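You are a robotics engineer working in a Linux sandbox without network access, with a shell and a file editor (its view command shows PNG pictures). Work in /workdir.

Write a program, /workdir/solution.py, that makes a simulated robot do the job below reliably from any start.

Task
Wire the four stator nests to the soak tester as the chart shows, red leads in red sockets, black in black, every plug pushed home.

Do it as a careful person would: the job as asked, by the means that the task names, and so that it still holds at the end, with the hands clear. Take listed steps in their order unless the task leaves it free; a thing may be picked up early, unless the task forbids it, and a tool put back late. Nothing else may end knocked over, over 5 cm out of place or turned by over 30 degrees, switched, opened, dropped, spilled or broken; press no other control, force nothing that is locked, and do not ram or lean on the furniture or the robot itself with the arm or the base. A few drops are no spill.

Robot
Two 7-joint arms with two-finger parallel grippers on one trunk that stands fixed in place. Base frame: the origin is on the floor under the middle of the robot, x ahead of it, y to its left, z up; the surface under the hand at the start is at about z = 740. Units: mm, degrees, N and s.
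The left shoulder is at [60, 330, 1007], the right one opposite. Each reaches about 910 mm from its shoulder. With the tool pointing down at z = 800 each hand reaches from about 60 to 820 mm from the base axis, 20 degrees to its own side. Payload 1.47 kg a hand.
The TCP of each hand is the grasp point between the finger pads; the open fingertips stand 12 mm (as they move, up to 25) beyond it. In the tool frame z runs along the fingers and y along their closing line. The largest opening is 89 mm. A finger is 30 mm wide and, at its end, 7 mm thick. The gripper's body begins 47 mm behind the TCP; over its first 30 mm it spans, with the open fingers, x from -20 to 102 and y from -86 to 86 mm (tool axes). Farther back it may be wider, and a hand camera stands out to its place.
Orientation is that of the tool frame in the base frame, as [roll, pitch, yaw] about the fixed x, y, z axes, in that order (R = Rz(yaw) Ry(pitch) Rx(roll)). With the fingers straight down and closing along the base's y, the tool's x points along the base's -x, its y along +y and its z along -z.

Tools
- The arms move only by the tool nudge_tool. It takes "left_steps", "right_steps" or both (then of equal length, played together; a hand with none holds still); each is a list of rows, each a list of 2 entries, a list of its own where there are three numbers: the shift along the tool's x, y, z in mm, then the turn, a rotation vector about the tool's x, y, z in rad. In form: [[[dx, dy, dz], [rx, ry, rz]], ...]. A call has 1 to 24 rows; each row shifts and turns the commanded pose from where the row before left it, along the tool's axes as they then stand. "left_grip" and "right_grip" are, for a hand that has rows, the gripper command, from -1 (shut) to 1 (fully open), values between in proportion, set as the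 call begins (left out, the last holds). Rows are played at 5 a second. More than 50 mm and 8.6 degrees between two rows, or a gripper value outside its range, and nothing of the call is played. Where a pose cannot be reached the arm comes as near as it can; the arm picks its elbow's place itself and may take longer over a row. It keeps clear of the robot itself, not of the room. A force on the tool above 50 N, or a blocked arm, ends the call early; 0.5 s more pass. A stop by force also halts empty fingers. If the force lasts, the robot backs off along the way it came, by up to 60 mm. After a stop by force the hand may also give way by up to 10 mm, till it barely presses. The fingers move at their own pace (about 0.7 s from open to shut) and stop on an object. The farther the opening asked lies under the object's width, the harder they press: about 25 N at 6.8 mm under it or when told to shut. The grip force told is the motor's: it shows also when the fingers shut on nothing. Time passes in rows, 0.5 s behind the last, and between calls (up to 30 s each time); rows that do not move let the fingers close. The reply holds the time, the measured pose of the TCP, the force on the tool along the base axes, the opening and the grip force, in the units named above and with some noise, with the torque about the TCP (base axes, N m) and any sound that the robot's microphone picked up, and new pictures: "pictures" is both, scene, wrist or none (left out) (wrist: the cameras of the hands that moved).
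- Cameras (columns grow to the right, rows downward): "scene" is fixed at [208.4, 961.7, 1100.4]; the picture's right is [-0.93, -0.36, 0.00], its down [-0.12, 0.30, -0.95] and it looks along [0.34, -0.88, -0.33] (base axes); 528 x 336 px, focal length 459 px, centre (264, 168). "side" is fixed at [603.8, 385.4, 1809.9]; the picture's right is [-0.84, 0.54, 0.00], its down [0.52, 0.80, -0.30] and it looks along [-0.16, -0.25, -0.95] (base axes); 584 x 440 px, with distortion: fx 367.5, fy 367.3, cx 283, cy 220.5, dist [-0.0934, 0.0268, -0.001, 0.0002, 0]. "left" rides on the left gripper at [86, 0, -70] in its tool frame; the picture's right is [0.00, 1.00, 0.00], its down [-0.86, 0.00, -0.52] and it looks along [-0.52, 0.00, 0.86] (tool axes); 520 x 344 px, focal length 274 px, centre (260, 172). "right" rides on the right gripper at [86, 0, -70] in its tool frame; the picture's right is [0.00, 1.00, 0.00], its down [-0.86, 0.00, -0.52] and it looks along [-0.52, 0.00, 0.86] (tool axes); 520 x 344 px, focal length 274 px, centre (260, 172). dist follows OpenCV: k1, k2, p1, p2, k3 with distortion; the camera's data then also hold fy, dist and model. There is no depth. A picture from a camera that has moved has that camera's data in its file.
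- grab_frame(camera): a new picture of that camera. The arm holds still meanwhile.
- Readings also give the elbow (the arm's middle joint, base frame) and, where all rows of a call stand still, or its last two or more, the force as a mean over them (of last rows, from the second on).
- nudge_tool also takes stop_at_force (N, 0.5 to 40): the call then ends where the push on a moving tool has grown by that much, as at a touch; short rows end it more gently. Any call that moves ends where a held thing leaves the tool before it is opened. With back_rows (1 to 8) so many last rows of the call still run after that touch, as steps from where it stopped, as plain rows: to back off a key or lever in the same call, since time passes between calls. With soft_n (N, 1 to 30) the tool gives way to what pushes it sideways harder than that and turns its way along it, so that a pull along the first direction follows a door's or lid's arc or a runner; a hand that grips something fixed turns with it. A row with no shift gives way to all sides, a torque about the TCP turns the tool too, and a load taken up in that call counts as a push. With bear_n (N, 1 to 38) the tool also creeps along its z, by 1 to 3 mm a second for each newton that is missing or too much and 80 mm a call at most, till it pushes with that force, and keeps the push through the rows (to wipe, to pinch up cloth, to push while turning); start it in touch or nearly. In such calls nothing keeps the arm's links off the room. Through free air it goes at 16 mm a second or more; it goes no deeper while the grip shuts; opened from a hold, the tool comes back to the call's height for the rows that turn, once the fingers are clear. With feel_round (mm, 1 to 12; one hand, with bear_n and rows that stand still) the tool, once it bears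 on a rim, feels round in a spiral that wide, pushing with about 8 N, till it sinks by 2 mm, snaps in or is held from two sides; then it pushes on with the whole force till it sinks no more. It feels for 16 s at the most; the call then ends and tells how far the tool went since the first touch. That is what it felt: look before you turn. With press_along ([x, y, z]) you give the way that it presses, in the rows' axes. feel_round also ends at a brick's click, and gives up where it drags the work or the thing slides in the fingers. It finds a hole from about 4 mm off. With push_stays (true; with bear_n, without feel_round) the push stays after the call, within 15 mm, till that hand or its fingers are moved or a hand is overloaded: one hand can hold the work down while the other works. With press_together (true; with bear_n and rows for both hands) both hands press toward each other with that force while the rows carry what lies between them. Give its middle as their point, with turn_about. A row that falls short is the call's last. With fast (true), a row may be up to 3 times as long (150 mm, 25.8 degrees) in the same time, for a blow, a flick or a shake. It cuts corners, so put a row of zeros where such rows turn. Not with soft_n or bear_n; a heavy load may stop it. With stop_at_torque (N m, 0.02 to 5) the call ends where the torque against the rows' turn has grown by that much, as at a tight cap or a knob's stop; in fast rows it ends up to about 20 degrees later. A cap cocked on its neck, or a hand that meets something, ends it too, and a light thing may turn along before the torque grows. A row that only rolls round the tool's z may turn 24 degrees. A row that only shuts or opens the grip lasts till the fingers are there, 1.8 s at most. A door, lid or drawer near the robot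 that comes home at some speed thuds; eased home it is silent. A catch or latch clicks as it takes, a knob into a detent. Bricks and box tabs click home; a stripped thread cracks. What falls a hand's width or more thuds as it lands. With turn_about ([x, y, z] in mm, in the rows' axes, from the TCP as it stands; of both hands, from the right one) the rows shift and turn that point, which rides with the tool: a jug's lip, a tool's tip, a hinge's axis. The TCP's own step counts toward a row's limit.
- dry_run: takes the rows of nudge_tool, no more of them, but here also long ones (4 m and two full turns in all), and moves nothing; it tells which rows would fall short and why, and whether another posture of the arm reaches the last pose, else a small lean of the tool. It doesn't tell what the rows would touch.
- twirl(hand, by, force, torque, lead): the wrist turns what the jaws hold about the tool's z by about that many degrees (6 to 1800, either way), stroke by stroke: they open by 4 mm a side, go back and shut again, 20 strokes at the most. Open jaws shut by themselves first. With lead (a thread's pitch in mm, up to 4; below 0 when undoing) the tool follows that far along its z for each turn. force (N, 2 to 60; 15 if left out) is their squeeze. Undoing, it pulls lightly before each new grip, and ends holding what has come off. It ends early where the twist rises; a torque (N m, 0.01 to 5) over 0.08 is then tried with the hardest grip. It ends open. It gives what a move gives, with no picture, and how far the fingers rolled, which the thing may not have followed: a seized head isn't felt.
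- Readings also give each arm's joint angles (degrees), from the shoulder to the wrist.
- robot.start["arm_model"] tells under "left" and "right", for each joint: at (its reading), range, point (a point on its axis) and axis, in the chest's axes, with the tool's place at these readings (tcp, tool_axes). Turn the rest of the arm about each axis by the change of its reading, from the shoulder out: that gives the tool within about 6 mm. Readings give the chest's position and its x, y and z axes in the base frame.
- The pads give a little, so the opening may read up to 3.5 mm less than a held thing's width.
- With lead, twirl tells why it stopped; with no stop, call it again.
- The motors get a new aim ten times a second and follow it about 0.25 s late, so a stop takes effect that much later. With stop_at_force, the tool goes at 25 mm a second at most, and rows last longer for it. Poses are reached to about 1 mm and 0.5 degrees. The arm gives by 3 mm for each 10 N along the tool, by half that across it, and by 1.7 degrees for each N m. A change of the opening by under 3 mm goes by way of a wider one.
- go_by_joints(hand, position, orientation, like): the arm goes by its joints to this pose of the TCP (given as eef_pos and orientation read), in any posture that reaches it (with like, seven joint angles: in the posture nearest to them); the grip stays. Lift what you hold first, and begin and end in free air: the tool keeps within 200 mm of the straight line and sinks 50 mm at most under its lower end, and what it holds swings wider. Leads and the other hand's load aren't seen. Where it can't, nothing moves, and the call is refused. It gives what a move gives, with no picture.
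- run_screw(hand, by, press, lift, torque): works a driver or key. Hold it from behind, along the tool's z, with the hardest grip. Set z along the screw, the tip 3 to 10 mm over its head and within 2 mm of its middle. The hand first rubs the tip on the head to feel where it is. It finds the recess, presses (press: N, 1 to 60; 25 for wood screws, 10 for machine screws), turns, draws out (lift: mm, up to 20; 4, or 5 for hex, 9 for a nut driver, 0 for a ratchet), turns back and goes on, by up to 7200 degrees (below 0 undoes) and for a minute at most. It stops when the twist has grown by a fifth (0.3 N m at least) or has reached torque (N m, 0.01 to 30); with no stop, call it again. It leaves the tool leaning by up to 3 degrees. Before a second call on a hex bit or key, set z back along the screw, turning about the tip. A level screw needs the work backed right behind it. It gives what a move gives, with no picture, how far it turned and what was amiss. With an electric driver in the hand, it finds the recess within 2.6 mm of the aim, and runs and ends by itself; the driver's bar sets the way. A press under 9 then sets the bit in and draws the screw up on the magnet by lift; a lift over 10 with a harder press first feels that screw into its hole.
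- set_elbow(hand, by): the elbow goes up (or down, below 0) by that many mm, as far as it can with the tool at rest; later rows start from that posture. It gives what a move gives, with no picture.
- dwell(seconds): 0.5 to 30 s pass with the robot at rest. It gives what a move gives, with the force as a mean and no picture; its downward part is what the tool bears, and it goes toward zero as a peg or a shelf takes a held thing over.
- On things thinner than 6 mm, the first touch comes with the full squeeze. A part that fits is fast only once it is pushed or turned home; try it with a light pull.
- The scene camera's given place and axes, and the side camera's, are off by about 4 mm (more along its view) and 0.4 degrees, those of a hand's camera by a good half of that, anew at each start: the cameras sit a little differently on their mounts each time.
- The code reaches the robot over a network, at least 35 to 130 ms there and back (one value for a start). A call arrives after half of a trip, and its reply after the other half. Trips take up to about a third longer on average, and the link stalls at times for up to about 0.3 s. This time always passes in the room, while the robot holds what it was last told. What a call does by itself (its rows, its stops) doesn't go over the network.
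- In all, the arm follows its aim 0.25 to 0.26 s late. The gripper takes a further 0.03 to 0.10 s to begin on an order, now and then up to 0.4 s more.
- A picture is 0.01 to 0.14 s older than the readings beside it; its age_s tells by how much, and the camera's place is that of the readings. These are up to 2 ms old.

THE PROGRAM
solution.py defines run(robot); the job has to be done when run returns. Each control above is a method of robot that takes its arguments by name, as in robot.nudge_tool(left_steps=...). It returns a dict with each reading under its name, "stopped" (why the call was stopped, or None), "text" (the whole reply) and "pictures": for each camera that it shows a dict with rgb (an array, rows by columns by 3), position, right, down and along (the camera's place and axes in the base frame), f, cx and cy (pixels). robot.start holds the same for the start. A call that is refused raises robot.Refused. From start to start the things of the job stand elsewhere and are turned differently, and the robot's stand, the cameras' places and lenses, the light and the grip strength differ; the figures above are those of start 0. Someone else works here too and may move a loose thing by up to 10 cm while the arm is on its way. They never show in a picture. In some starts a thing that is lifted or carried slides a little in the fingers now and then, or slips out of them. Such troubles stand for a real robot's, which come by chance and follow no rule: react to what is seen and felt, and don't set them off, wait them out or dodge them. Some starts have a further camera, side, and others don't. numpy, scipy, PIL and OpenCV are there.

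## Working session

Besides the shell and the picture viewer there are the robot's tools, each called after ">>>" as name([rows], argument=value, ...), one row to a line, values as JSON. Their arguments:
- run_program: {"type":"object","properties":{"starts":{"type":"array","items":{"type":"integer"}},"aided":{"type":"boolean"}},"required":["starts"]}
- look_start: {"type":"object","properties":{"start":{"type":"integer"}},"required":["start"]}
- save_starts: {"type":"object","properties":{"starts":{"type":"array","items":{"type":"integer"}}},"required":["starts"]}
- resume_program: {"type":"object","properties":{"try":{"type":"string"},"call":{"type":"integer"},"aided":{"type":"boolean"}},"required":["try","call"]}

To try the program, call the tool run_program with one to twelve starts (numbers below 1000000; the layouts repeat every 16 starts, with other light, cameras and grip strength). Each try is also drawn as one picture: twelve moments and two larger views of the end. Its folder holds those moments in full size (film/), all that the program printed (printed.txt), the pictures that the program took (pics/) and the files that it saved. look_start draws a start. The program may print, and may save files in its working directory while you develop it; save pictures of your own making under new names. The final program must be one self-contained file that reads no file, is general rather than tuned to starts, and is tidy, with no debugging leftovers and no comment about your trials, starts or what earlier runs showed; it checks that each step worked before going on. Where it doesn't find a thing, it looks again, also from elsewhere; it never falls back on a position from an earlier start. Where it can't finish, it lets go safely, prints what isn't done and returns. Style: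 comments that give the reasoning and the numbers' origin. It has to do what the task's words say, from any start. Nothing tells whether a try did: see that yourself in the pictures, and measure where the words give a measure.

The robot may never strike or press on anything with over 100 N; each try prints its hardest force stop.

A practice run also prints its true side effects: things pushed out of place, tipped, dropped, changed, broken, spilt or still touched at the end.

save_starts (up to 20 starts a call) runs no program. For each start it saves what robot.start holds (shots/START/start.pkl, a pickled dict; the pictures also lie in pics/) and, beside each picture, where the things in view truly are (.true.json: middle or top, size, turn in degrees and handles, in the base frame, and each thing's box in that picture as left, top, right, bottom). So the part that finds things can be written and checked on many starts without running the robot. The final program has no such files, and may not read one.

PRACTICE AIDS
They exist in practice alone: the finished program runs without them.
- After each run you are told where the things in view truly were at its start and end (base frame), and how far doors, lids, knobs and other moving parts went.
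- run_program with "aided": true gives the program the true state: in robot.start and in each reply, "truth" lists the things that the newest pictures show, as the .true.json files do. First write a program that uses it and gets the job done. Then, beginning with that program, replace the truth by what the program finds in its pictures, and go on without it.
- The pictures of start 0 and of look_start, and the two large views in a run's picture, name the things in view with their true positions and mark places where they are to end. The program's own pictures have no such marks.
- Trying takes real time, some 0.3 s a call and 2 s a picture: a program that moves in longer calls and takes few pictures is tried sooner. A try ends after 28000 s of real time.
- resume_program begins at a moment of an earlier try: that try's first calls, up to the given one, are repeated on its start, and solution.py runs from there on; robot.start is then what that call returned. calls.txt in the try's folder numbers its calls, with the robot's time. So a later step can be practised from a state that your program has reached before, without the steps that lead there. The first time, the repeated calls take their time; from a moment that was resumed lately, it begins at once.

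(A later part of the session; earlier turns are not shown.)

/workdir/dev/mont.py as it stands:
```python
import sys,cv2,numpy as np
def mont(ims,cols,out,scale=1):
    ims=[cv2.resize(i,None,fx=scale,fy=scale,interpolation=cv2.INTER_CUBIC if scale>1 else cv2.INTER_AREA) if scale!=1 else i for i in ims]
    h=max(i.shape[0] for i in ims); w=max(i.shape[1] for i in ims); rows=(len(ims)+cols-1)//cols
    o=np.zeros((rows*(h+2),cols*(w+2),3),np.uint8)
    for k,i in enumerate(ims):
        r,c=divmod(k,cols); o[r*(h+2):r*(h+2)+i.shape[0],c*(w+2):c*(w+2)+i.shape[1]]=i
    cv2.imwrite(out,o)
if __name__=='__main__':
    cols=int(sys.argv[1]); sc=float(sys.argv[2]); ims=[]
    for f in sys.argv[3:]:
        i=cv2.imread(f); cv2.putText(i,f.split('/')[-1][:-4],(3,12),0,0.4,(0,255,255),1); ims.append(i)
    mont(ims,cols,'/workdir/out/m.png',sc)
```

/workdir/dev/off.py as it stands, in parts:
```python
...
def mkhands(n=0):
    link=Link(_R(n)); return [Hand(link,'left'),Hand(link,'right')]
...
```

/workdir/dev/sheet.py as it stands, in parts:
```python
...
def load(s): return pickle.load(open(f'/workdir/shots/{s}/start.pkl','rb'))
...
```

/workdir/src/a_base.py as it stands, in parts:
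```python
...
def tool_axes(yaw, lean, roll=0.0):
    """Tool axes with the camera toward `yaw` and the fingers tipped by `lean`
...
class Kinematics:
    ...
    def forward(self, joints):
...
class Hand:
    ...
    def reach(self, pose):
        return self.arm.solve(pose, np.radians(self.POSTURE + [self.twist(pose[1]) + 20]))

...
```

```bash
cd /workdir; cat src/g_job.py dev/dbg.py dev/off.py dev/build.sh
```

```text
# ------------------------------------------------------------------ the job

def socket_name(socket):
    row, column = socket
    return f"{('red', 'black')[column % 2]} {('1234', 'ABCD')[row][column // 2]}"


class Side:
    """One hand's share of the links, wired with the leads that lie on its side."""

    def __init__(self, hand, ground, links):
        self.hand, self.ground, self.bench = hand, ground, ground.bench
        self.worker = Worker(hand, ground)
        self.plan = self.worker.plan
        # The outer socket comes first: the lead's other plug then stays on the bench beside the boxes.
        self.links = [tuple(sorted(link, key=lambda socket: hand.side * socket[1])) for link in links]
        self.open = None   # the link whose first plug is in

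    def look(self, ahead, out, height, yaw=-90, tilt=0):
        self.worker.rise()
        place = self.bench.point(ahead, self.hand.side * (self.bench.end + out), height)
        return self.hand.look_from(place, self.hand.yaw(yaw), tilt)

    def survey(self):
        """Two pictures, as the fingers hide a part of each."""
        views = [self.look(0, 100, 320), self.look(0, 280, 320)]
        return Survey(self.ground, views, self.bench.point(0, self.hand.side * (self.bench.end + 170)), (340, 290))

    def pair_up(self, survey, plugs):
        """Join the plugs to leads, by their cords and by the way a lead lies untouched: plugs side by side, 38 apart."""
        ends = [(p.point(-BARREL / 2 - RELIEF), p.yaw, CORD - 50) for p in plugs]
        if self.open is not None:
            top = self.bench.sockets[self.open[0]] + (BARREL + RELIEF) * UP
            for eye in [view.placed()[0] for view in survey.views]:
                ends.append((eye + (top - eye) * (eye[2] - self.bench.floor - PLUG_RADIUS) / (eye[2] - top[2]), None, 150))
        traces = [survey.follow(plug, ends) for plug in plugs]
        bonds = []
        for (i, a), (j, b) in itertools.combinations(enumerate(plugs), 2):
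            along, across = ((b.middle - a.middle) @ heading(a.yaw + q) for q in (0, 90))
            twins = abs(wrap(a.yaw - b.yaw)) < 15 and abs(along) < 12 and abs(abs(across) - 38) < 8
            bonds.append((max(traces[i][j][0], traces[j][i][0]) + 0.6 * twins, i, j))
        for plug, trace in zip(plugs, traces):
            plug.wired = max([evidence for evidence, _ in trace[len(plugs):]], default=0.0)
        for bond, i, j in sorted(bonds, reverse=True):
            a, b = plugs[i], plugs[j]
            if a.partner is None and b.partner is None and bond > max(0.55, a.wired, b.wired):
                a.partner, b.partner, a.cord, b.cord = b, a, traces[i][j][1], traces[j][i][1]

    def tasks(self, survey):
        """(cost, plug, link) for each thing that could be done next."""
        if self.open is not None:
            plugs = survey.plugs(self.open[0][1] % 2)
            self.pair_up(survey, plugs)
            alone = sorted((p for p in plugs if p.partner is None), key=lambda p: -p.wired - p.score)
            say("alone", [(p.middle.round().tolist(), round(p.yaw), round(p.score, 2), round(p.wired, 2)) for p in alone], len(plugs))
            return [(0.0, plug, self.open) for plug in alone[:1]]
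        tasks = []
        for colour in {link[0][1] % 2 for link in self.links}:
            plugs = survey.plugs(colour)
            self.pair_up(survey, plugs)
            for plug in plugs:
                cord = plug.point(np.arange(-60, 28, 4))[:, :2] if plug.cord is None else plug.cord
                cord = np.vstack([cord] + [p.point(np.arange(-24, 28, 4))[:, :2] for p in (plug, plug.partner) if p])
                covered = (survey.grid.sample(survey.mean[1 - colour] - survey.mean[colour], cord) > 0.4).sum()
                cost = min(covered, 3) + 2 * (plug.partner is None) + 1 - plug.score
                if plug.partner is not None and (plug.middle - plug.partner.middle) @ self.bench.ahead > 0:
                    cost += 0.3
                for link in self.links:
                    if link[0][1] % 2 == colour:
                        way = np.linalg.norm(plug.middle - self.bench.sockets[link[0]])
                        outer = link[0][1] in (0, 7)
                        tasks.append((cost + way / 100 + 1.0 * outer, plug, link))
        return sorted(tasks, key=lambda task: task[0])

    def plug_in(self, survey, plug, link):
        """Take the plug and put it in, if it lies so that this can be done; else False."""
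        first, socket = (None, link[0]) if self.open is None else link
        grasps = [Grasp(plug, LEAN, skew) for skew in (0, 15, -15, 30, -30)]
        for grasp in sorted(grasps, key=lambda g: abs(g.skew) / 30 + 8 * g.clutter(survey)):
            way = self.plan.approach(grasp)
            if way is None:
                continue
            # A first plug is turned little, as its twin swings with it; a second leans away from the first.
            best = grasp.yaw if first is None else yaw_of(self.bench.sockets[socket] - self.bench.sockets[first] - 200 * self.bench.ahead)
            stances = sorted(self.plan.stances(socket, grasp.hold), key=lambda s: s[0] + abs(wrap(s[1] - best)) / 60)
            for _, yaw in stances[:6]:
                carry = self.plan.carry(grasp.above(30), grasp.hold, socket, yaw, first)
                home = grasp.hold.upright(yaw, self.bench.sockets[socket] - (PIN + 5) * UP)
                if carry and self.hand.can_follow(way + [grasp.pose, grasp.above(30)] + carry + [home]):
                    say("PLUG", socket_name(socket), plug.middle.round(), round(plug.yaw), "skew", grasp.skew, "psi", yaw, "clutter", round(grasp.clutter(survey), 2))
                    hold = self.worker.take(grasp, way)
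                    self.hand.move(*(self.plan.carry(self.hand.pose, hold, socket, yaw, first) or carry), step=30, angle=7)
                    self.worker.put_in(hold, socket, yaw)
                    return True
        return False

    def places(self, survey, plug):
        """Free places to lay a plug from which it can be put in, the least trouble first."""
        bench, found = self.bench, []
        busy = cv2.blur(np.maximum(survey.leads, ~survey.open).astype(np.float32), (45, 45))
        for ahead, out, yaw in itertools.product(range(-150, 151, 25), range(80, 231, 25), range(-90, 61, 30)):
            middle = bench.point(ahead, self.hand.side * (bench.end + out), PLUG_RADIUS)
            goal = Plug(plug.colour, middle, self.hand.yaw(yaw), 0)
            anchor = plug.point(-150) if self.open is None else bench.sockets[self.open[0]]
            cord = (goal.point(-BARREL) - anchor)[:2]
            if self.open is None or np.linalg.norm(cord) < CORD - 85:
                cost = (np.linalg.norm(middle - plug.middle) / 150 + 15 * survey.grid.sample(busy, middle)
                        + abs(wrap(goal.yaw - yaw_of(cord))) / 90)
                found.append((cost, goal))
        ranked = (goal for _, goal in sorted(found, key=lambda f: f[0]))
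        return list(itertools.islice((goal for goal in ranked if all(
            self.plan.fits(Grasp(goal, LEAN, skew).pose) for skew in (-15, 15))), 12))

    def lay_anew(self, survey, plug):
        """Take the plug any way that works and lay it where it can be taken properly; else False."""
        grasps = [Grasp(plug, lean, skew, reverse) for lean in (0, 25, -25, 45, LEAN)
                  for skew in (0, 20, -20, 40, -40) for reverse in (False, True)]
        goals = self.places(survey, plug)
        for grasp in sorted(grasps, key=lambda g: abs(g.skew) / 30 + abs(g.lean) / 90 + 8 * g.clutter(survey)):
            way = self.plan.approach(grasp)
            for goal in goals if way else []:
                down = Grasp(goal, grasp.lean, 0.0, grasp.reverse)
                carry = self.plan.fits(down.pose) and self.plan.route(grasp.above(30), down.above(12), grasp.hold)
                if carry and self.hand.can_follow(way + [grasp.pose, grasp.above(30)] + carry + [down.pose]):
                    say("LAY", plug.middle.round(), round(plug.yaw), grasp.lean, grasp.skew, grasp.reverse, "to", goal.middle.round(), goal.yaw)
                    self.worker.take(grasp, way)
                    self.worker.lay(grasp, goal)
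                    return True
        return False

    def step(self):
        survey = self.survey()
        tasks = self.tasks(survey)
        if not tasks:
            raise Trouble("no plug is seen that is wanted next")
        for cost, plug, link in tasks:
            if cost < tasks[0][0] + 2 and self.plug_in(survey, plug, link):
                if self.open is not None:
                    self.links.remove(link)
                self.open = link if self.open is None else None
                return
        if not any(self.lay_anew(survey, plug) for _, plug, _ in tasks):
            raise Trouble("no plug that is wanted can be reached")

    def wire(self):
        failures = 0
        for _ in range(20):
            if not self.links or failures > 2:
                break
            try:
                self.step()
            except Trouble as trouble:
                failures += 1
                say("TROUBLE", trouble)
                self.worker.let_go()
        self.worker.rise()
        self.hand.park()


def find_bench(hands):
    """Find the sockets, then calibrate both cameras on them."""
    views = [View(hand, hand.link.now["pictures"][hand.name]) for hand in hands]
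    hands[1].park()
    rough = find_lattice(views)
    for place, tilt in (([380, 60, 1120], 42), ([430, 60, 1120], 25), ([380, -60, 1150], 50), ([400, 200, 1150], 35)):
        if rough is None:
            views.append(hands[0].look_from(place, 180, tilt))
            rough = find_lattice(views)
    if rough is None:
        raise Trouble("the tester and the nests are not found")
    lattice = np.array([*rough[:2], BENCH_Z + BOX_HEIGHT, rough[2], ROW_GAP, 0, PAIR_PITCH, PAIR_WIDTH])
    bench, views = Bench(lattice), []
    for number, hand in enumerate(hands):
        for ahead, out, height, yaw, tilt in ((-110, 60, 270, 180, 32), (-170, 60, 170, 180, 62),
                                              (-30, -20, 180, -90, 45), (-30, 110, 240, -90, 0)):
            views.append((number, hand.look_from(bench.point(ahead, hand.side * out, height), hand.yaw(yaw), tilt)))
        hand.park()
    return Bench(adjust(hands, views, lattice)), [view for _, view in views]


def find_links(hand, bench):
    """The pairs of sockets to join, from the chart, which stands behind the nests."""
    for left, height in ((30, 260), (-110, 260), (170, 260), (30, 200), (-40, 320)):
        ports = read_chart(hand.look_from(bench.point(-50, left, height), 180, 84))
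        if ports is not None:
            print("the chart says", ", ".join(f"{nest} to {port + 1}" for nest, port in zip("ABCD", ports)))
            return [((1, 2 * nest + colour), (0, 2 * port + colour))
                    for nest, port in enumerate(ports) for colour in (RED, BLACK)]
    raise Trouble("the chart cannot be read")


def run(robot):
    link = Link(robot)
    hands = [Hand(link, "left"), Hand(link, "right")]
    bench, views = find_bench(hands)
    links = sorted(find_links(hands[0], bench), key=lambda pair: pair[0][1] + pair[1][1])
    ground = Ground(bench)
    for hand in hands:
        share = [pair for colour in (RED, BLACK) for pair in [p for p in links[::hand.side] if p[0][1] % 2 == colour][:2]]
        side = Side(hand, ground, share)
        views += [side.look(*place) for place in ((60, 100, 330), (110, 330, 340, -90, 12), (-110, 330, 340, -90, 12))]
        ground.carve(views)
        side.wire()
        for pair in side.links:
            print("not done:", " to ".join(map(socket_name, pair)))


# ---- development only
import pickle as _pk, time as _tm
_S={'n':0,'link':None,'t0':_tm.time()}
def say(*a):
    l=_S['link']
    print('[%d %.0f]'%(_S['n'],l.now['t'] if l else 0),*[(np.round(x,1).tolist() if isinstance(x,np.ndarray) else x) for x in a])
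def _vd(v):
    d=dict(v.__dict__); d['rgb']=d['rgb'].astype(np.uint8); return d
_call=Link.call
def _c(self,control,**k):
    _S['link']=self; _S['n']+=1
    r=_call(self,control,**k)
    return r
Link.call=_c
_look=Hand.look
def _l(self):
    v=_look(self); v.n=_S['n']; v.who=self.name; _pk.dump(_vd(v),open('v%04d.pkl'%_S['n'],'wb')); return v
Hand.look=_l
_step=Side.step
def _s(self):
    g=self.ground; b=g.bench
    st=dict(bench=b.__dict__,things=g.things.astype(np.int16),table=g.table,standing=set(g.standing),links=list(self.links),open=self.open,hand=self.hand.name,err=self.hand.camera_error.copy(),now={k:v for k,v in self.hand.link.now.items() if k not in('pictures',)})
    _pk.dump(st,open('s%04d.pkl'%_S['n'],'wb'))
    return _step(self)
Side.step=_s
_run=run
def run(robot):
    try: _run(robot)
    finally:
        try:
            l=_S['link']; h=Hand(l,'left')
            import glob as _g
            st=_pk.load(open(sorted(_g.glob('s0*.pkl'))[-1],'rb')); b=Bench.__new__(Bench); b.__dict__.update(st['bench'])
            v=h.look_from(b.point(-140,0,260),180,38); cv2.imwrite('end.png',v.rgb[::-1,::-1,::-1].astype(np.uint8)); h.park()
        except Exception as e: print('end',e)
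        print('real %.0f s'%(_tm.time()-_S['t0']))
import sys,glob,pickle,time; sys.path.insert(0,'/workdir/dev')
exec(''.join(open(f).read() for f in sorted(glob.glob('/workdir/src/*.py'))),globals())
from mont import mont
class _R:
    def __init__(s,n=0): s.start=pickle.load(open(f'/workdir/shots/{n}/start.pkl','rb'))
def mkhands(n=0):
    link=Link(_R(n)); return [Hand(link,'left'),Hand(link,'right')]
def mkview(d):
    v=View.__new__(View); v.__dict__.update(d); return v
def bgr(a): return np.clip(a,0,255).astype(np.uint8)[...,::-1].copy()
def top(a): return a[::-1,::-1].copy()
np.set_printoptions(suppress=True,precision=2,linewidth=200)
def loadviews(run):
    D=pickle.load(open(f'/workdir/runs/{run}/views.pkl','rb'))
    return {k:(mkview(v) if isinstance(v,dict) else [(n,mkview(w)) for n,w in v] if k=='cal' else v) for k,v in D.items()}
def drawsurvey(S,plugs=(),maps=None):
    m=S.mean if maps is None else maps
    im=np.dstack([m[1]*255,m[1]*255,np.maximum(m[0],m[1])*255]); im[~S.seen]=(70,40,0)
    im=np.ascontiguousarray(im.astype(np.uint8)); px=lambda p:tuple(int(round(q)) for q in ((p[:2]-S.grid.low)/S.grid.cell)[::-1])
    for p in plugs:
        cv2.arrowedLine(im,px(p.middle),px(p.point(30)),(0,255,0),1)
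        if p.cord is not None:
            for q in p.cord: cv2.circle(im,px(q),0,(0,255,0),-1)
    im=top(im); H,W=im.shape[:2]
    for n,p in enumerate(plugs):
        x,y=px(p.point(35)); cv2.putText(im,f'{n}:{p.score:.2f}',(W-x,H-y),0,0.4,(0,255,255),1)
    return im
def say(*a): print(*[(np.round(x,1).tolist() if isinstance(x,np.ndarray) else x) for x in a])
def lv(run,n):
    d=pickle.load(open(f'/workdir/runs/{run}/v{n:04d}.pkl','rb')); d['rgb']=d['rgb'].astype(np.float32); return mkview(d)
def vns(run): return sorted(int(f[-8:-4]) for f in glob.glob(f'/workdir/runs/{run}/v[0-9]*.pkl'))
def sns(run): return sorted(int(f[-8:-4]) for f in glob.glob(f'/workdir/runs/{run}/s[0-9]*.pkl'))
def state(run,n):
    n=max(k for k in sns(run) if k<=n); st=pickle.load(open(f'/workdir/runs/{run}/s{n:04d}.pkl','rb'))
    b=Bench.__new__(Bench); b.__dict__.update(st['bench']); g=Ground(b); g.things=st['things'].astype(float); g.table=st['table']; g.standing=st['standing']; g._update()
    class R: start=st['now']
    h=Hand(Link(R),st['hand']); h.camera_error[:]=st['err']; h.can_follow=lambda w:True
    s=Side(h,g,st['links']); s.open=st['open']; s.n=n; s.st=st
    return s
#!/bin/sh
cd /workdir && cat src/*.py dev/dbg.py > solution.py && python3 -c "import ast;ast.parse(open('solution.py').read())"
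```

```bash
cd /workdir; cat src/b_bench.py src/c_chart.py; ls runs; ls runs/009_start7 | head -30; cat dev/vm.py dev/zoom.py
```

```text
# ------------------------------------------------------------ the two boxes

def redness(rgb):
    """0 to 1; by chroma, so that shade and exposure do not matter."""
    r, g, b = np.moveaxis(rgb, -1, 0)
    return np.clip(((r - np.maximum(g, b)) / (r + g + b + 20) + 0.02) / 0.2, 0, 1)


def blueness(rgb):
    r, g, b = np.moveaxis(rgb, -1, 0)
    return (b - r) / (r + g + b + 10)


def socket_lattice(x, y, z, yaw, gap=ROW_GAP, slip=0.0, pitch=PAIR_PITCH, width=PAIR_WIDTH):
    """Sockets [row, column]: row 0 is the tester's, 1 the nests'; columns run
    from the robot's left (1 and A) to its right, red in the even ones."""
    column = np.arange(8)
    along = (1.5 - column // 2) * pitch + (0.5 - column % 2) * width
    return np.array([[x, y, z] + row * gap * heading(yaw) + (along[:, None] + row * slip) * heading(yaw + 90)
                     for row in (-0.5, 0.5)])


def find_lattice(views):
    """Rough (x, y, yaw) of the sockets' middle from the red discs, or None."""
    grid = Grid([250, -500], [950, 500], 1.0)
    looks = [view.at(grid.points(BENCH_Z + BOX_HEIGHT)) for view in views]
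    radius = np.hypot(*(np.indices((31, 31)) - 15))
    middle, surround = radius < 8, (radius > 12) & (radius < 15)
    pattern = middle / middle.sum() - 2 * surround / surround.sum()
    score = np.max([cv2.filter2D(redness(rgb) * seen, -1, pattern) for rgb, seen in looks], axis=0)
    spots = grid.xy[(score > 0.45) & (score == ndimage.maximum_filter(score, 15))]
    best = (6.5, None)   # seven of the eight red sockets rule out a shift by one pair
    for spot, yaw in itertools.product(spots, np.arange(-20.0, 20.1, 1.0)):
        model = socket_lattice(0, 0, 0, yaw)[:, ::2, :2].reshape(-1, 2)
        for anchor in model:
            off = np.linalg.norm((model - anchor + spot)[:, None] - spots, axis=2).min(1)
            votes = (off < 9).sum() - np.minimum(off, 9).sum() / 200
            if votes > best[0]:
                best = (votes, (*(spot - anchor), yaw))
    return best[1]


def socket_pixel(view, guess, search):
    """Pixel of the socket's middle, from its white ring, or None if that is not whole."""
    grid = Grid.around(guess, 12 + search, 1 / 3)
    rgb, seen = view.at(grid.points(guess[2]))
    radius = np.hypot(*(np.indices((73, 73)) - 36)) / 3
    pattern = np.where(radius < SOCKET_RADIUS - 1, -1.0, radius < SOCKET_RADIUS + 0.5).astype(np.float32)
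    _, match, _, (j, i) = cv2.minMaxLoc(cv2.matchTemplate(rgb[..., 1].copy(), pattern, cv2.TM_CCOEFF_NORMED))
    if match < 0.3:
        return None
    middle = np.append(grid.xy[i + 36, j + 36], guess[2])
    spokes = np.array([heading(a) for a in np.arange(0, 360, 7.5)])
    radii = SOCKET_RADIUS + np.arange(-2.5, 2.5, 0.1)
    terms = np.c_[spokes[:, :2], np.ones(48), spokes[:, 0] * spokes[:, 1], spokes[:, 0] ** 2 - 0.5]
    for _ in range(2):   # fit an ellipse to the steepest rise of green on each spoke
        rgb, seen = view.at(middle + spokes[:, None] * radii[:, None])
        rise = ndimage.gaussian_filter1d(rgb[..., 1], 4, axis=1, order=1, mode="nearest")
        weight = np.maximum(rise - 0.5 * rise.max(1, keepdims=True), 0)
        if not seen.all() or (weight.sum(1) <= 0).any():
            return None
        edge = weight @ radii / weight.sum(1)
        fit = np.linalg.lstsq(terms, edge, rcond=None)[0]
        middle[:2] += fit[:2]
    return view.project(middle) if np.std(edge - terms @ fit) < 0.25 else None


def adjust(hands, views, lattice):
    """Fit the lattice and both cameras' mounts to the sockets in all views."""
    usual = np.array([ROW_GAP, 0.0, PAIR_PITCH, PAIR_WIDTH])
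    for search in (9, 4):
        sockets = socket_lattice(*lattice).reshape(-1, 3)
        seen = []
        for number, view in views:
            found = {i: socket_pixel(view, s, search) for i, s in enumerate(sockets)}
            found = {i: pixel for i, pixel in found.items() if pixel is not None}
            if len(found) >= 2:
                seen.append((number, view, list(found), np.array(list(found.values()))))
        if any(sum(s[0] == number for s in seen) < 3 for number in range(len(hands))):
            raise Trouble("the sockets are seen in too few pictures")

        def residuals(x):
            model, errors = socket_lattice(*x[:8]).reshape(-1, 3), x[8:].reshape(-1, 6)
            misses = [(view.project(model[which], errors[number]) - pixels).ravel()
                      for number, view, which, pixels in seen]
            # Weak priors: the mounts are off by about 2.5 mm and 0.3 degrees.
            priors = [(errors / np.repeat([5.0, 0.01], 3)).ravel(), (x[4:8] - usual) / 5]
            return np.concatenate(misses + priors)

        first = np.concatenate([lattice] + [hand.camera_error for hand in hands])
        fit = least_squares(residuals, first, loss="soft_l1", f_scale=0.7, x_scale="jac")
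        lattice = fit.x[:8]
        for hand, error in zip(hands, fit.x[8:].reshape(-1, 6)):
            hand.camera_error[:] = error
    if np.median(np.abs(fit.fun)) > 0.8:
        raise Trouble("the pictures of the sockets do not agree")
    return lattice


class Bench:
    """The two boxes, with axes along them: ahead from the tester to the nests, and left."""

    def __init__(self, lattice):
        self.sockets = socket_lattice(*lattice)
        self.middle = np.array(lattice[:3])
        self.top, self.floor = lattice[2], lattice[2] - BOX_HEIGHT
        self.ahead, self.left = heading(lattice[3]), heading(lattice[3] + 90)
        self.row = lattice[4] / 2                        # from the middle to either row
        self.end = 1.5 * lattice[6] + lattice[7] / 2     # ... and to the outer sockets

    def point(self, ahead, left, height=0.0):
        """A place given from the sockets' middle, its height from the bench."""
        return self.middle + ahead * self.ahead + left * self.left + (height - BOX_HEIGHT) * UP

    def local(self, points):
        d = np.asarray(points)[..., :2] - self.middle[:2]
        return d @ self.ahead[:2], d @ self.left[:2]

    def heights(self, points):
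        """Of the boxes, their bolt lugs and the stators over the bench, as measured in pictures."""
        ahead, left = self.local(points)
        tester, nests, out = ahead + self.row, ahead - self.row, np.abs(left) - self.end
        lugs = (out < 47) & ((np.abs(tester + 20) < 14) | (np.abs(nests - 61) < 14))
        boxes = (out < 25) & (((tester > -67) & (tester < 27)) | ((nests > -20) & (nests < 143)))
        stators = (out < 25) & (np.hypot(nests - 86, left % PAIR_PITCH - PAIR_PITCH / 2) < 47)
        return np.select([stators, boxes, lugs], [BOX_HEIGHT + 52, BOX_HEIGHT, 9.0], 0.0)


# ---------------------------------------------------------------- the chart

def read_chart(view):
    """The tester's port (0 to 3) for each of the nests A to D, or None.
    The chart joins an upper row of red dots, A to D, to a lower one, 1 to 4, by red lines."""
    red = redness(view.rgb).astype(np.float32)
    thick = cv2.morphologyEx((red > 0.5).astype(np.uint8) * view.clear, cv2.MORPH_OPEN, disc(2))
    _, _, boxes, middles = cv2.connectedComponentsWithStats(thick)
    green = view.rgb[..., 1].astype(np.uint8)
    paper = cv2.medianBlur(green, 25) > 0.6 * np.percentile(green, 90)
    dots = np.array([m for (_, _, w, h, _), m in zip(boxes[1:], middles[1:])
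                     if max(w, h) < 20 and paper[int(m[1]), int(m[0])]])
    if len(dots) != 8:
        return None
    rays = np.array([view.ray(dot) for dot in dots])
    order = np.argsort(-rays[:, 2] / rays[:, 0])
    nests, ports = (dots[row[np.argsort(-rays[row, 1] / rays[row, 0])]] for row in (order[:4], order[4:]))
    # A line is some 2 px wide and paler than a dot; black lines cross it here and there.
    tint = cv2.dilate(red - np.median(red), disc(1))
    share = np.linspace(0.1, 0.9, 60)[:, None]
    drawn = np.array([[np.mean(ndimage.map_coordinates(tint, (a + share * (b - a)).T[::-1], order=1) > 0.15)
                       for b in ports] for a in nests])
    rows, columns = linear_sum_assignment(-drawn)
    chosen = drawn[rows, columns]
    drawn[rows, columns] = 0
    return columns.tolist() if chosen.min() > max(0.6, drawn.max() + 0.15) else None
002_start0
003_start0
004_start0
005_start0
006_start0
007_start0
007_start1
007_start10
007_start14
007_start7
007_start9
008_start1
008_start14
008_start7
008_start9
009_start7
009_start9
010_start0
calls.txt
end.png
film
film.png
pics
printed.txt
s0032.pkl
s0057.pkl
s0075.pkl
s0102.pkl
s0130.pkl
s0150.pkl
s0178.pkl
s0209.pkl
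s0224.pkl
s0248.pkl
s0280.pkl
s0308.pkl
s0319.pkl
s0335.pkl
solution.py
v0003.pkl
v0005.pkl
v0007.pkl
v0009.pkl
v0012.pkl
v0014.pkl
v0017.pkl
v0019.pkl
v0022.pkl
import sys,glob,pickle,cv2,numpy as np; sys.path.insert(0,'/workdir/dev')
from mont import mont
# vm.py run cols scale n1 n2 ... (nearest saved view at or before n; a:b ranges; 'end')
run,cols,sc=sys.argv[1],int(sys.argv[2]),float(sys.argv[3]); fs=sorted(glob.glob(f'/workdir/runs/{run}/v0*.pkl')+glob.glob(f'/workdir/runs/{run}/v1*.pkl')); ns=[int(f[-8:-4]) for f in fs]; ims=[]
for a in sys.argv[4:]:
    if a=='end': ims.append(cv2.imread(f'/workdir/runs/{run}/end.png')); continue
    sel=[n for n in ns if int(a.split(':')[0])<=n<=int(a.split(':')[1])] if ':' in a else [max(n for n in ns if n<=int(a))]
    for n in sel:
        i=pickle.load(open(fs[ns.index(n)],'rb'))['rgb'][...,::-1].copy(); cv2.putText(i,str(n),(3,16),0,0.6,(0,255,255),2); ims.append(i)
mont(ims,cols,'/workdir/out/m.png',sc)
exec(open('/workdir/dev/off.py').read())
run=sys.argv[1]; ims=[]
for a in sys.argv[2:]:
    r,n=(a.split('/') if '/' in a else (run,a))
    n=max(k for k in vns(r) if k<=int(n)); v=lv(r,n); im=bgr(255*(v.rgb/255)**0.6)[130:330,205:315]; im=cv2.resize(im,None,fx=2,fy=2,interpolation=cv2.INTER_CUBIC)
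    g=Grasp(Plug(0,[0,0,6.],0,0)); 
    for d in(0,14,42,52):
        q=v.project(v.tcp+v.tool@(g.hold.tip-d*g.hold.axis)); y=int((q[1]-130+.25)*2); x=int((q[0]-205+.25)*2); cv2.line(im,(x-45,y),(x-25,y),(0,255,255),1); cv2.line(im,(x+25,y),(x+45,y),(0,255,255),1)
    cv2.putText(im,str(n),(3,16),0,0.6,(0,255,255),2); ims.append(im)
mont(ims,7,'/workdir/out/m.png',1)
```

```bash
cd /workdir; cat runs/009_start7/printed.txt; cat runs/009_start9/printed.txt; ls shots; python3 -c "
import json
d=json.load(open('shots/0/pics/000_side.true.json')) if __import__('os').path.exists('shots/0/pics/000_side.true.json') else None
print(json.dumps(d)[:2500])"
```

```text
the chart says A to 2, B to 4, C to 1, D to 3
[36 51] PLUG black 1 [497.0, 264.0, 746.0] -87 skew 0 psi -90.0 clutter 0.0
[41 62] touch 0.3 stopped in row 8 (left hand):  [0.2, 0.8, 1.0] [1.4, 0.7, 0.3]
[44 65] tip -1.1 0.71 12.5
[47 70] socket -0.2 -0.0
[52 75] enter [0.2, -1.3, -0.9] [0.3, 0.6, 0.8]
[54 80] feel [-0.4, 1.6, -14.3] [0.4, 0.0, 0.2] stopped in row 3 (left hand): it sank and bears again, or is held from two sides; the commanded pose is now the measured one ['heard: snap', 'stopped in row 3 (left hand): it sank and bears again, or is held from two sides; the commanded pose is now the measured one']
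[62 89] alone [([545.0, 243.0, 746.0], 31, np.float64(0.91), np.float64(0.83))] 3
[62 89] LAY [545.0, 243.0, 746.0] 31 0 0 False to [586.0, 322.0, 746.0] 60.0
[66 100] touch 0.3 stopped in row 8 (left hand):  [0.5, 0.4, 0.4] [0.9, -1.4, 0.3]
[80 118] alone [([586.0, 322.0, 746.0], 52, np.float64(0.92), np.float64(0.9))] 3
[80 118] PLUG black C [586.0, 322.0, 746.0] 52 skew 0 psi -130.0 clutter 0.0
[86 132] touch 0.2 stopped in row 8 (left hand):  [1.1, -0.5, 0.3] [0.5, 0.0, 0.2]
[89 134] tip -1.5 0.77 12.4
[93 144] socket -0.1 0.6
[97 149] enter [0.6, 0.1, -2.5] [-0.3, 1.3, 0.7]
[99 154] feel [1.0, 1.1, -15.1] [0.0, -0.3, 0.1] stopped in row 3 (left hand): it sank and bears again, or is held from two sides; the commanded pose is now the measured one ['heard: snap', 'stopped in row 3 (left hand): it sank and bears again, or is held from two sides; the commanded pose is now the measured one']
[107 163] PLUG black A [752.0, 218.0, 746.0] -93 skew 15 psi -90.0 clutter 0.0
[113 175] touch -0.2 stopped in row 8 (left hand):  [1.0, 0.4, 0.3] [0.2, -0.3, -0.2]
[116 177] tip 0.3 0.88 12.3
[119 183] socket -0.4 0.2
[126 190] enter [-0.4, 0.4, -7.3] [-0.6, 0.8, 2.0]
[127 192] push [-0.0, 0.5, -14.5] [-4.3, 0.8, 9.6] True
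[135 201] alone [([785.0, 200.0, 746.0], 1, np.float64(0.71), np.float64(0.82))] 1
[135 201] LAY [785.0, 200.0, 746.0] 1 60.0 -40 False to [611.0, 347.0, 746.0] 60.0
[141 213] touch -0.2 None [-0.4, -0.4, 2.1] [0.4, 0.6, -0.2]
[144 215] tip -6.7 0.48 12.5
[156 235] alone [([627.0, 331.0, 746.0], 72, np.float64(0.67), np.float64(0.78))] 1
[156 235] PLUG black 2 [627.0, 331.0, 746.0] 72 skew 0 psi -160.0 clutter 0.02
[163 248] touch 0.3 stopped in row 8 (left hand):  [-0.7, -0.1, 0.4] [0.3, -0.5, 0.3]
[166 250] tip -4.7 0.78 12.4
[175 260] TROUBLE the left hand does not get to its place
[183 270] alone [([678.0, 256.0, 746.0], -18, np.float64(0.69), np.float64(0.79))] 1
[183 270] PLUG black 2 [678.0, 256.0, 746.0] -18 skew 0 psi -160.0 clutter 0.0
[187 278] touch 0.0 stopped in row 8 (left hand):  [-0.3, 0.0, 0.5] [-0.3, 0.7, 0.0]
[190 280] tip -4.3 0.8 12.3
[194 288] socket -0.1 -0.0
[200 294] enter [0.0, 0.3, -0.4] [-0.1, 0.3, 1.7]
[202 298] feel [-0.8, -0.3, -7.4] [0.9, 0.2, 0.9] stopped in row 3 (left hand): it sank and bears again, or is held from two sides; the commanded pose is now the measured one ['stops so far: 1', 'stopped in row 3 (left hand): it sank and bears again, or is held from two sides; the commanded pose is now the measured one']
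[203 300] push [-0.2, -0.2, -8.0] [0.8, 0.6, -0.1] False
[204 302] push [0.3, -0.1, -8.4] [0.3, 1.6, 1.2] False
[205 303] push [0.4, 0.1, -8.4] [2.1, 0.8, 0.8] False
[206 305] push [0.4, 0.0, -8.8] [1.8, 0.9, 1.3] False
[206 305] TROUBLE the plug does not snap home
[214 314] alone [] 0
[214 314] TROUBLE no plug is seen that is wanted next
not done: red A to red 2
not done: red 1 to red C
not done: black A to black 2
[228 333] PLUG red 4 [497.0, -294.0, 746.0] 75 skew 0 psi 80.0 clutter 0.0
[233 344] touch 0.3 stopped in row 8 (right hand):  [-0.2, 0.8, 1.5] [0.6, -0.0, 0.3]
[236 346] tip -0.1 0.58 12.3
[239 351] socket -0.5 0.0
[243 356] enter [-0.2, -0.1, -2.2] [0.0, -0.7, -0.5]
[245 361] feel [-0.3, -1.0, -14.6] [0.1, -1.0, 1.6] stopped in row 3 (right hand): it sank and bears again, or is held from two sides; the commanded pose is now the measured one ['stops so far: 1', 'stopped in row 3 (right hand): it sank and bears again, or is held from two sides; the commanded pose is now the measured one']
[253 370] alone [([543.0, -286.0, 746.0], -25, np.float64(0.96), np.float64(0.87))] 3
[253 370] PLUG red B [543.0, -286.0, 746.0] -25 skew 15 psi -180.0 clutter 0.0
[261 384] touch 0.0 stopped in row 8 (right hand):  [0.0, -0.2, 0.5] [-0.4, -0.4, 0.0]
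[264 386] tip 1.7 0.79 12.2
[268 396] socket -0.4 -0.1
[274 403] enter [0.8, 0.0, -7.8] [-0.7, -0.4, 3.0]
[275 405] push [2.7, 0.7, -10.9] [-4.5, -2.6, 13.0] False
[276 406] push [1.0, 0.4, -11.6] [-1.4, -0.2, 1.2] False
[277 408] push [1.3, 0.4, -13.8] [-2.4, -1.2, 8.3] True
[286 419] PLUG red D [765.0, -257.0, 746.0] 56 skew 0 psi 90.0 clutter 0.0
[294 432] touch 0.0 None [-0.7, 0.0, 2.9] [-0.1, -0.1, 0.0]
[297 434] tip 0.1 0.71 12.5
[304 445] enter [-0.3, -0.3, -7.5] [-0.1, -0.5, 2.7]
[305 447] push [0.3, -0.2, -15.3] [-3.7, -1.7, 11.0] True
[313 456] alone [([795.0, -268.0, 746.0], -6, np.float64(0.82), np.float64(0.94))] 1
[313 456] PLUG red 3 [795.0, -268.0, 746.0] -6 skew 15 psi 160.0 clutter 0.02
[316 462] TROUBLE the right hand was stopped: stopped in row 3 (right hand): the force on the tool passed its limit at 50 N (the readings are from after the stop); the commanded pose is now the measured one
[324 471] alone [([795.0, -268.0, 746.0], -6, np.float64(0.79), np.float64(0.94))] 1
[324 471] PLUG red 3 [795.0, -268.0, 746.0] -6 skew 15 psi 160.0 clutter 0.02
[332 483] touch 14.6 stopped in row 3 (right hand):  [0.7, -1.2, -0.6] [0.0, -1.1, 14.6]
[332 483] TROUBLE a finger came down on something
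[340 493] alone [([795.0, -268.0, 746.0], -6, np.float64(0.81), np.float64(0.94))] 1
[340 493] PLUG red 3 [795.0, -268.0, 746.0] -6 skew 15 psi 160.0 clutter 0.02
[348 505] touch 14.4 stopped in row 3 (right hand):  [0.6, -1.5, 0.2] [0.6, -0.6, 14.4]
[348 505] TROUBLE a finger came down on something
not done: red D to red 3
not done: black D to black 3
not done: black 4 to black B
real 869 s
the chart says A to 2, B to 4, C to 1, D to 3
[34 51] PLUG black A [641.0, 339.0, 746.0] -59 skew -15 psi -90.0 clutter 0.0
[38 61] touch -0.2 None [0.2, 0.7, 0.5] [0.5, 0.8, -0.2]
[41 63] tip -1.7 0.67 12.5
[44 69] socket -0.1 0.3
[50 75] enter [0.6, -0.2, -7.2] [1.4, 1.5, 3.9]
[51 77] push [0.7, 0.1, -13.9] [0.4, 0.1, 0.7] True
[59 86] alone [([678.0, 340.0, 746.0], 16, np.float64(0.88), np.float64(0.71))] 1
[59 86] PLUG black 2 [678.0, 340.0, 746.0] 16 skew 0 psi -160.0 clutter 0.0
[64 97] touch 5.9 stopped in row 6 (left hand):  [-0.1, 1.0, 0.4] [0.9, 0.4, 5.9]
[64 97] TROUBLE a finger came down on something
[73 114] alone [([678.0, 340.0, 746.0], 16, np.float64(0.87), np.float64(0.74))] 1
[73 114] PLUG black 2 [678.0, 340.0, 746.0] 16 skew 0 psi -160.0 clutter 0.0
[77 125] touch 6.4 stopped in row 6 (left hand):  [0.0, 0.2, -0.3] [1.0, -0.9, 6.4]
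[77 125] TROUBLE a finger came down on something
[86 140] alone [([677.0, 340.0, 746.0], 16, np.float64(0.9), np.float64(0.71))] 1
[86 140] PLUG black 2 [677.0, 340.0, 746.0] 16 skew 0 psi -160.0 clutter 0.0
[91 152] touch 6.9 stopped in row 5 (left hand):  [-0.7, 0.2, 0.3] [0.8, -0.5, 6.9]
[91 152] TROUBLE a finger came down on something
not done: red A to red 2
not done: red 1 to red C
not done: black A to black 2
not done: black 1 to black C
[107 176] PLUG red D [674.0, -211.0, 746.0] 76 skew 0 psi 90.0 clutter 0.0
[113 189] touch -0.1 stopped in row 8 (right hand):  [0.7, -0.2, -0.1] [0.1, 0.0, -0.1]
[116 190] tip -1.3 0.72 12.2
[119 196] socket -0.1 0.3
[126 204] enter [0.6, -0.6, -7.6] [0.7, -1.3, 2.4]
[127 206] push [0.6, 0.1, -14.2] [-1.7, -0.5, 12.2] True
[135 215] alone [([710.0, -199.0, 746.0], -15, np.float64(0.91), np.float64(0.88)), ([462.0, -244.0, 746.0], 99, np.float64(0.93), 0.0)] 2
[135 215] PLUG red 3 [710.0, -199.0, 746.0] -15 skew 15 psi 160.0 clutter 0.01
[141 227] touch -0.2 stopped in row 8 (right hand):  [-0.4, 0.6, 1.2] [-0.6, -0.5, -0.2]
[144 228] tip 0.9 0.73 12.4
[148 240] socket 0.3 0.1
[155 247] enter [0.8, 0.6, -7.2] [0.8, 0.3, 3.4]
[156 249] push [1.1, 0.6, -13.6] [-1.7, -0.9, 12.8] True
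[164 258] PLUG black 4 [370.0, -220.0, 746.0] 101 skew 15 psi 120.0 clutter 0.0
[170 270] touch -0.3 stopped in row 8 (right hand):  [-0.1, 0.7, 0.4] [-1.0, -0.4, -0.3]
[173 272] tip 1.1 0.63 12.3
[176 277] socket 0.0 0.1
[183 284] enter [0.4, 0.5, -7.9] [1.5, -1.3, 4.4]
[184 286] push [1.0, 0.7, -14.5] [-1.7, -2.6, 15.3] True
[192 296] alone [([411.0, -181.0, 746.0], -152, np.float64(0.89), np.float64(0.76)), ([592.0, -229.0, 746.0], 100, np.float64(0.92), 0.0)] 2
[192 296] LAY [411.0, -181.0, 746.0] -152 0 0 False to [385.0, -230.0, 746.0] -60.0
[197 308] touch -0.0 stopped in row 8 (right hand):  [-0.3, 0.0, 0.2] [0.9, -0.8, -0.0]
[213 333] alone [([398.0, -228.0, 746.0], 125, np.float64(0.85), np.float64(0.64)), ([592.0, -229.0, 746.0], 100, np.float64(0.92), 0.0)] 2
[213 333] LAY [398.0, -228.0, 746.0] 125 0 0 False to [385.0, -280.0, 746.0] -60.0
[219 344] touch 0.1 stopped in row 8 (right hand):  [-0.6, -0.1, 0.0] [0.9, -0.3, 0.1]
[234 367] alone [([360.0, -315.0, 746.0], -6, np.float64(0.87), np.float64(0.72)), ([592.0, -230.0, 746.0], 100, np.float64(0.93), 0.0)] 2
[234 367] LAY [360.0, -315.0, 746.0] -6 0 0 False to [410.0, -330.0, 746.0] -60.0
[239 377] touch 12.1 stopped in row 3 (right hand):  [1.1, -0.1, 1.7] [-0.5, -0.1, 12.1]
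[239 377] TROUBLE a finger came down on something
[247 387] alone [([365.0, -323.0, 746.0], -40, np.float64(0.88), np.float64(0.75)), ([592.0, -230.0, 746.0], 100, np.float64(0.92), 0.0)] 2
[247 387] LAY [365.0, -323.0, 746.0] -40 0 0 False to [410.0, -330.0, 746.0] -60.0
[253 401] touch 0.3 stopped in row 8 (right hand):  [-0.6, 0.0, 0.2] [-0.6, -0.8, 0.3]
[267 419] alone [([593.0, -229.0, 746.0], 100, np.float64(0.92), 0.0), ([411.0, -335.0, 746.0], -31, np.float64(0.89), 0.0)] 2
[267 419] PLUG black B [593.0, -229.0, 746.0] 100 skew 0 psi 130.0 clutter 0.0
[273 430] touch -0.0 None [-0.1, -0.4, 0.8] [-0.9, -0.1, -0.0]
[276 432] tip -1.3 0.57 12.4
[280 441] socket 0.2 0.0
[287 448] enter [0.6, -0.3, -7.6] [-1.3, -1.0, 3.2]
[288 450] push [1.1, -0.0, -14.2] [-2.4, -2.4, 8.7] True
[296 460] PLUG black D [411.0, -335.0, 746.0] -32 skew 0 psi -80.0 clutter 0.0
[301 474] touch -0.0 stopped in row 8 (right hand):  [0.0, -0.2, -0.2] [0.9, -0.2, -0.0]
[304 476] tip 3.9 0.56 12.2
[306 479] TROUBLE the right hand was stopped: stopped in row 5 (right hand): the arm was blocked (arm near the robot's body); the commanded pose is now the measured one
[314 488] PLUG black D [421.0, -337.0, 746.0] 4 skew 30 psi 100.0 clutter 0.08
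[319 500] touch -0.0 None [-0.3, -0.3, -0.7] [0.8, -0.9, -0.0]
[322 502] tip -6.5 0.52 12.6
[333 518] enter [0.4, -2.5, -9.1] [-0.1, -0.3, 4.5]
[334 519] push [0.6, -2.5, -9.0] [-0.3, -1.2, 3.5] False
[335 521] push [0.7, -2.4, -9.1] [-1.7, -0.3, 3.6] False
[336 522] push [0.8, -2.4, -9.1] [-1.9, -1.5, 4.2] False
[337 524] push [0.8, -2.4, -9.2] [-0.3, -1.0, 3.9] False
[337 524] TROUBLE the plug does not snap home
not done: red 4 to red B
not done: black D to black 3
real 899 s
0
1
10
11
12
13
14
15
2
3
4
5
6
7
8
9
{"time_s": 0.0, "things": [{"name": "red lead", "centre": [416.0, 498.0, 744.0], "corners": [[401.0, 410.0, 746.0], [440.0, 418.0, 746.0], [422.0, 571.0, 747.0], [396.0, 569.0, 743.0]], "top_z": 747.0, "box": [336, 303, 380, 357]}, {"name": "red plug", "centre": [400.0, 386.0, 746.0], "size": [12.0, 12.0, 52.0], "yaw": 178.0, "tilt": 90, "foot_top_z": [739.0, 753.0], "box": [336, 288, 347, 304]}, {"name": "red plug", "centre": [440.0, 394.0, 746.0], "size": [12.0, 12.0, 52.0], "yaw": -180.0, "tilt": 90, "foot_top_z": [739.0, 753.0], "box": [326, 298, 337, 314]}, {"name": "black lead", "centre": [454.0, -290.0, 743.0], "corners": [[462.0, -360.0, 742.0], [492.0, -351.0, 742.0], [447.0, -206.0, 746.0], [411.0, -215.0, 746.0]], "top_z": 746.0, "box": [192, 117, 232, 149]}, {"name": "black plug", "centre": [403.0, -192.0, 746.0], "size": [12.0, 12.0, 52.0], "yaw": 13.0, "tilt": 90, "foot_top_z": [740.0, 753.0], "box": [232, 140, 245, 149]}, {"name": "black plug", "centre": [441.0, -182.0, 746.0], "size": [12.0, 12.0, 52.0], "yaw": -159.0, "tilt": 90, "foot_top_z": [740.0, 752.0], "box": [223, 147, 236, 158]}, {"name": "red lead", "centre": [534.0, -317.0, 743.0], "corners": [[528.0, -387.0, 742.0], [556.0, -382.0, 742.0], [543.0, -229.0, 746.0], [511.0, -239.0, 746.0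]], "top_z": 746.0, "box": [170, 120, 202, 157]}, {"name": "red plug", "centre": [508.0, -215.0, 746.0], "size": [12.0, 12.0, 52.0], "yaw": -151.0, "tilt": 90, "foot_top_z": [740.0, 752.0], "box": [201, 149, 212, 161]}, {"name": "red plug", "centre": [545.0, -205.0, 746.0], "size": [12.0, 12.0, 52.0], "yaw": -6.0, "tilt": 90, "foot_top_z": [740.0, 753.0], "box": [194, 156, 202, 170]}, {"name": "black lead", "centre": [465.0, 485.0, 744.0], "corners": [[470.0, 400.0, 746.0], [507.0, 410.0, 746.0], [454.0, 556.0, 742.0], [429.0, 545.0, 743.0]], "top_z": 746.0, "box": [316, 313, 366, 359]}, {"name": "black plug", "centre": [477.0, 377.0, 746.0], "size": [12.0, 12.0, 52.0], "yaw": 16.0, "tilt": 90, "foot_top_z": [740.0, 753.0], "box": [311, 302, 325, 315]}, {"name": "black plug", "centre": [514.0, 387.0, 746.0], "size": [12.0, 12.0, 52.0], "yaw": 17.0, "tilt": 90, "foot_top_z": [740.0, 753.0], "box": [302, 311, 316, 324]}, {"name": "red lead", "centre": [650.0, 430.0, 743.0], "corners": [[643.0, 345.0, 746.0], [686.0, 494.0, 742.0], [657.0, 502.0, 742.0], [606.0, 356.0, 746.0]], "top_z": 746.0, "box": [262, 327, 289, 388]}, {"name": "red plug", "centre": [599.0, 333.0, 746.0], "size": [12.0, 12.0, 52.0
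```

View /workdir/start0/pics/000_side.png

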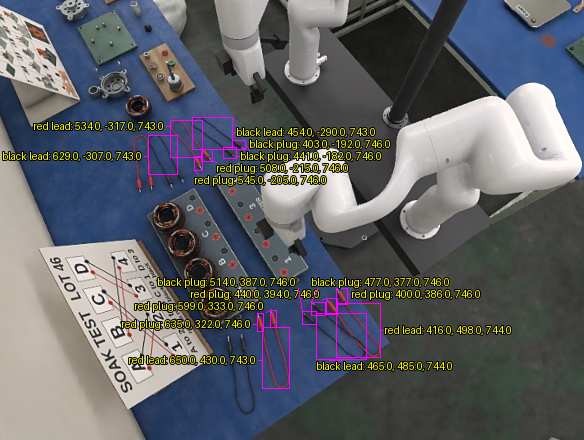

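```bash
cd /workdir; cat > dev/t6.py <<'E'
exec(open('/workdir/dev/off.py').read())
h=mkhands()[0]; a=h.arm
print(np.degrees(a.low),np.degrees(a.high))
tcp,tool,pts,ax=a.forward(h.joints); print(pts, tcp)
print('wrist in tool',(pts[5]-tcp)@tool, 'upper',np.linalg.norm(pts[3]-pts[1]),'fore',np.linalg.norm(pts[5]-pts[3]))
# max x for the TCP at y=330 by lean/yaw/height
for z in (760,900,1050,1150):
  print('z',z)
  for lean in (60,30,0,-30):
    row=[]
    for yaw in range(-180,150,30):
        xs=[x for x in range(300,1000,20) if h.reach((np.array([x,330.,z]),tool_axes(yaw,lean))) is not None]
        row.append(f'{xs[0]}-{xs[-1]}' if xs else '   -   ')
    print('%3d'%lean,*row)
print('yaw',*['%7d'%y for y in range(-180,150,30)])
E
python3 dev/t6.py; sed -n 1,12p runs/009_start7/calls.txt; python3 - <<'E'
import json,glob
for n in range(16):
    T={}
    for f in glob.glob(f'/workdir/shots/{n}/pics/*.true.json'):
        for t in json.load(open(f))['things']: T[(t['name'],tuple(t['centre']))]=t
    print(n, sorted({k[0] for k in T if 'plug' not in k[0] and 'lead' not in k[0]}) if n==0 else '', sorted((int(k[1][0]),int(k[1][1])) for k in T if 'plug' in k[0])[-2:])
E
```

```text
[-175. -116. -175.   -3. -175.  -95. -175.] [175. 118. 175. 181. 175. 178. 175.]
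[[  60.1   330.1  1007.  ]
 [  60.1   330.1  1007.  ]
 [  30.17  353.08 1297.58]
 [  79.37  335.99 1304.01]
 [ 403.84  218.62 1238.7 ]
 [ 403.84  218.62 1238.7 ]
 [ 475.12  192.1  1141.77]] [475.24 192.04 991.97]
wrist in tool [  71.22   26.42 -246.8 ] upper 297.6894346354271 fore 351.1715819937598
z 760
 60 300-520 300-540 300-620 300-720 300-840 340-920 460-920 400-920 300-840 300-720 300-620
 30 300-640 300-660 300-700 300-760 300-820 300-860 400-880 300-860 300-820 300-760 300-700
  0 300-780 300-780 300-780 300-780 300-780 300-780 300-780 300-780 300-780 300-780 300-780
-30 400-880 300-860 300-820 300-760 300-700 300-660 300-640 300-660 300-700 300-760 300-820
z 900
 60 300-520 300-540 300-620 300-740 300-860 360-920 440-940 400-920 300-860 300-740 300-620
 30 300-620 300-640 300-680 300-760 300-820 320-860 360-880 320-860 300-820 300-760 300-680
  0 300-760 300-760 300-760 300-760 300-760 300-760 300-760 300-760 300-760 300-760 300-760
-30 360-880 320-860 300-820 300-760 300-680 300-640 300-620 300-640 300-680 300-760 300-820
z 1050
 60 300-480 300-520 300-600 300-720 300-840 340-920 380-940 300-920 300-840 300-720 300-600
 30 300-560 300-580 300-640 300-700 300-780 300-840 300-840 300-840 300-780 300-700 300-640
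  0 300-700 300-700 300-700 300-700 300-700 300-700 300-700 300-700 300-700 300-700 300-700
-30 300-840 300-840 300-780 300-700 300-640 300-580 300-560 300-580 300-640 300-700 300-780
z 1150
 60 300-440 300-460 300-560 300-680 300-800 300-900 300-920 300-900 300-800 300-680 300-560
 30 300-500 300-520 300-580 300-660 300-720 300-780 300-800 300-780 300-720 300-660 300-580
  0 300-640 300-640 300-640 300-640 300-640 300-640 300-640 300-640 300-640 300-640 300-640
-30 300-800 300-780 300-720 300-660 300-580 300-520 300-500 300-520 300-580 300-660 300-720
yaw    -180    -150    -120     -90     -60     -30       0      30      60      90     120
1 0.1 s dry_run
2 2.1 s nudge_tool
3 2.7 s dry_run
4 4.6 s nudge_tool
5 4.7 s grab_frame
6 4.8 s dry_run
7 6.3 s nudge_tool
8 6.4 s grab_frame
9 6.5 s dry_run
10 9.7 s nudge_tool
11 9.7 s grab_frame
12 9.8 s dry_run
0 [] [(599, 333), (635, 322)]
1  [(702, 346), (739, 349)]
2  [(661, 260), (698, 256)]
3  [(562, 363), (601, 369)]
4  [(585, 380), (623, 379)]
5  [(678, 347), (716, 342)]
6  [(658, 370), (695, 369)]
7  [(607, 278), (641, 260)]
8  [(596, 402), (634, 408)]
9  [(541, 316), (576, 331)]
10  [(585, 365), (620, 379)]
11  [(645, 352), (682, 346)]
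12  [(565, 332), (602, 339)]
13  [(658, 355), (696, 356)]
14  [(614, 279), (652, 280)]
15  [(559, 414), (602, 403)]
```

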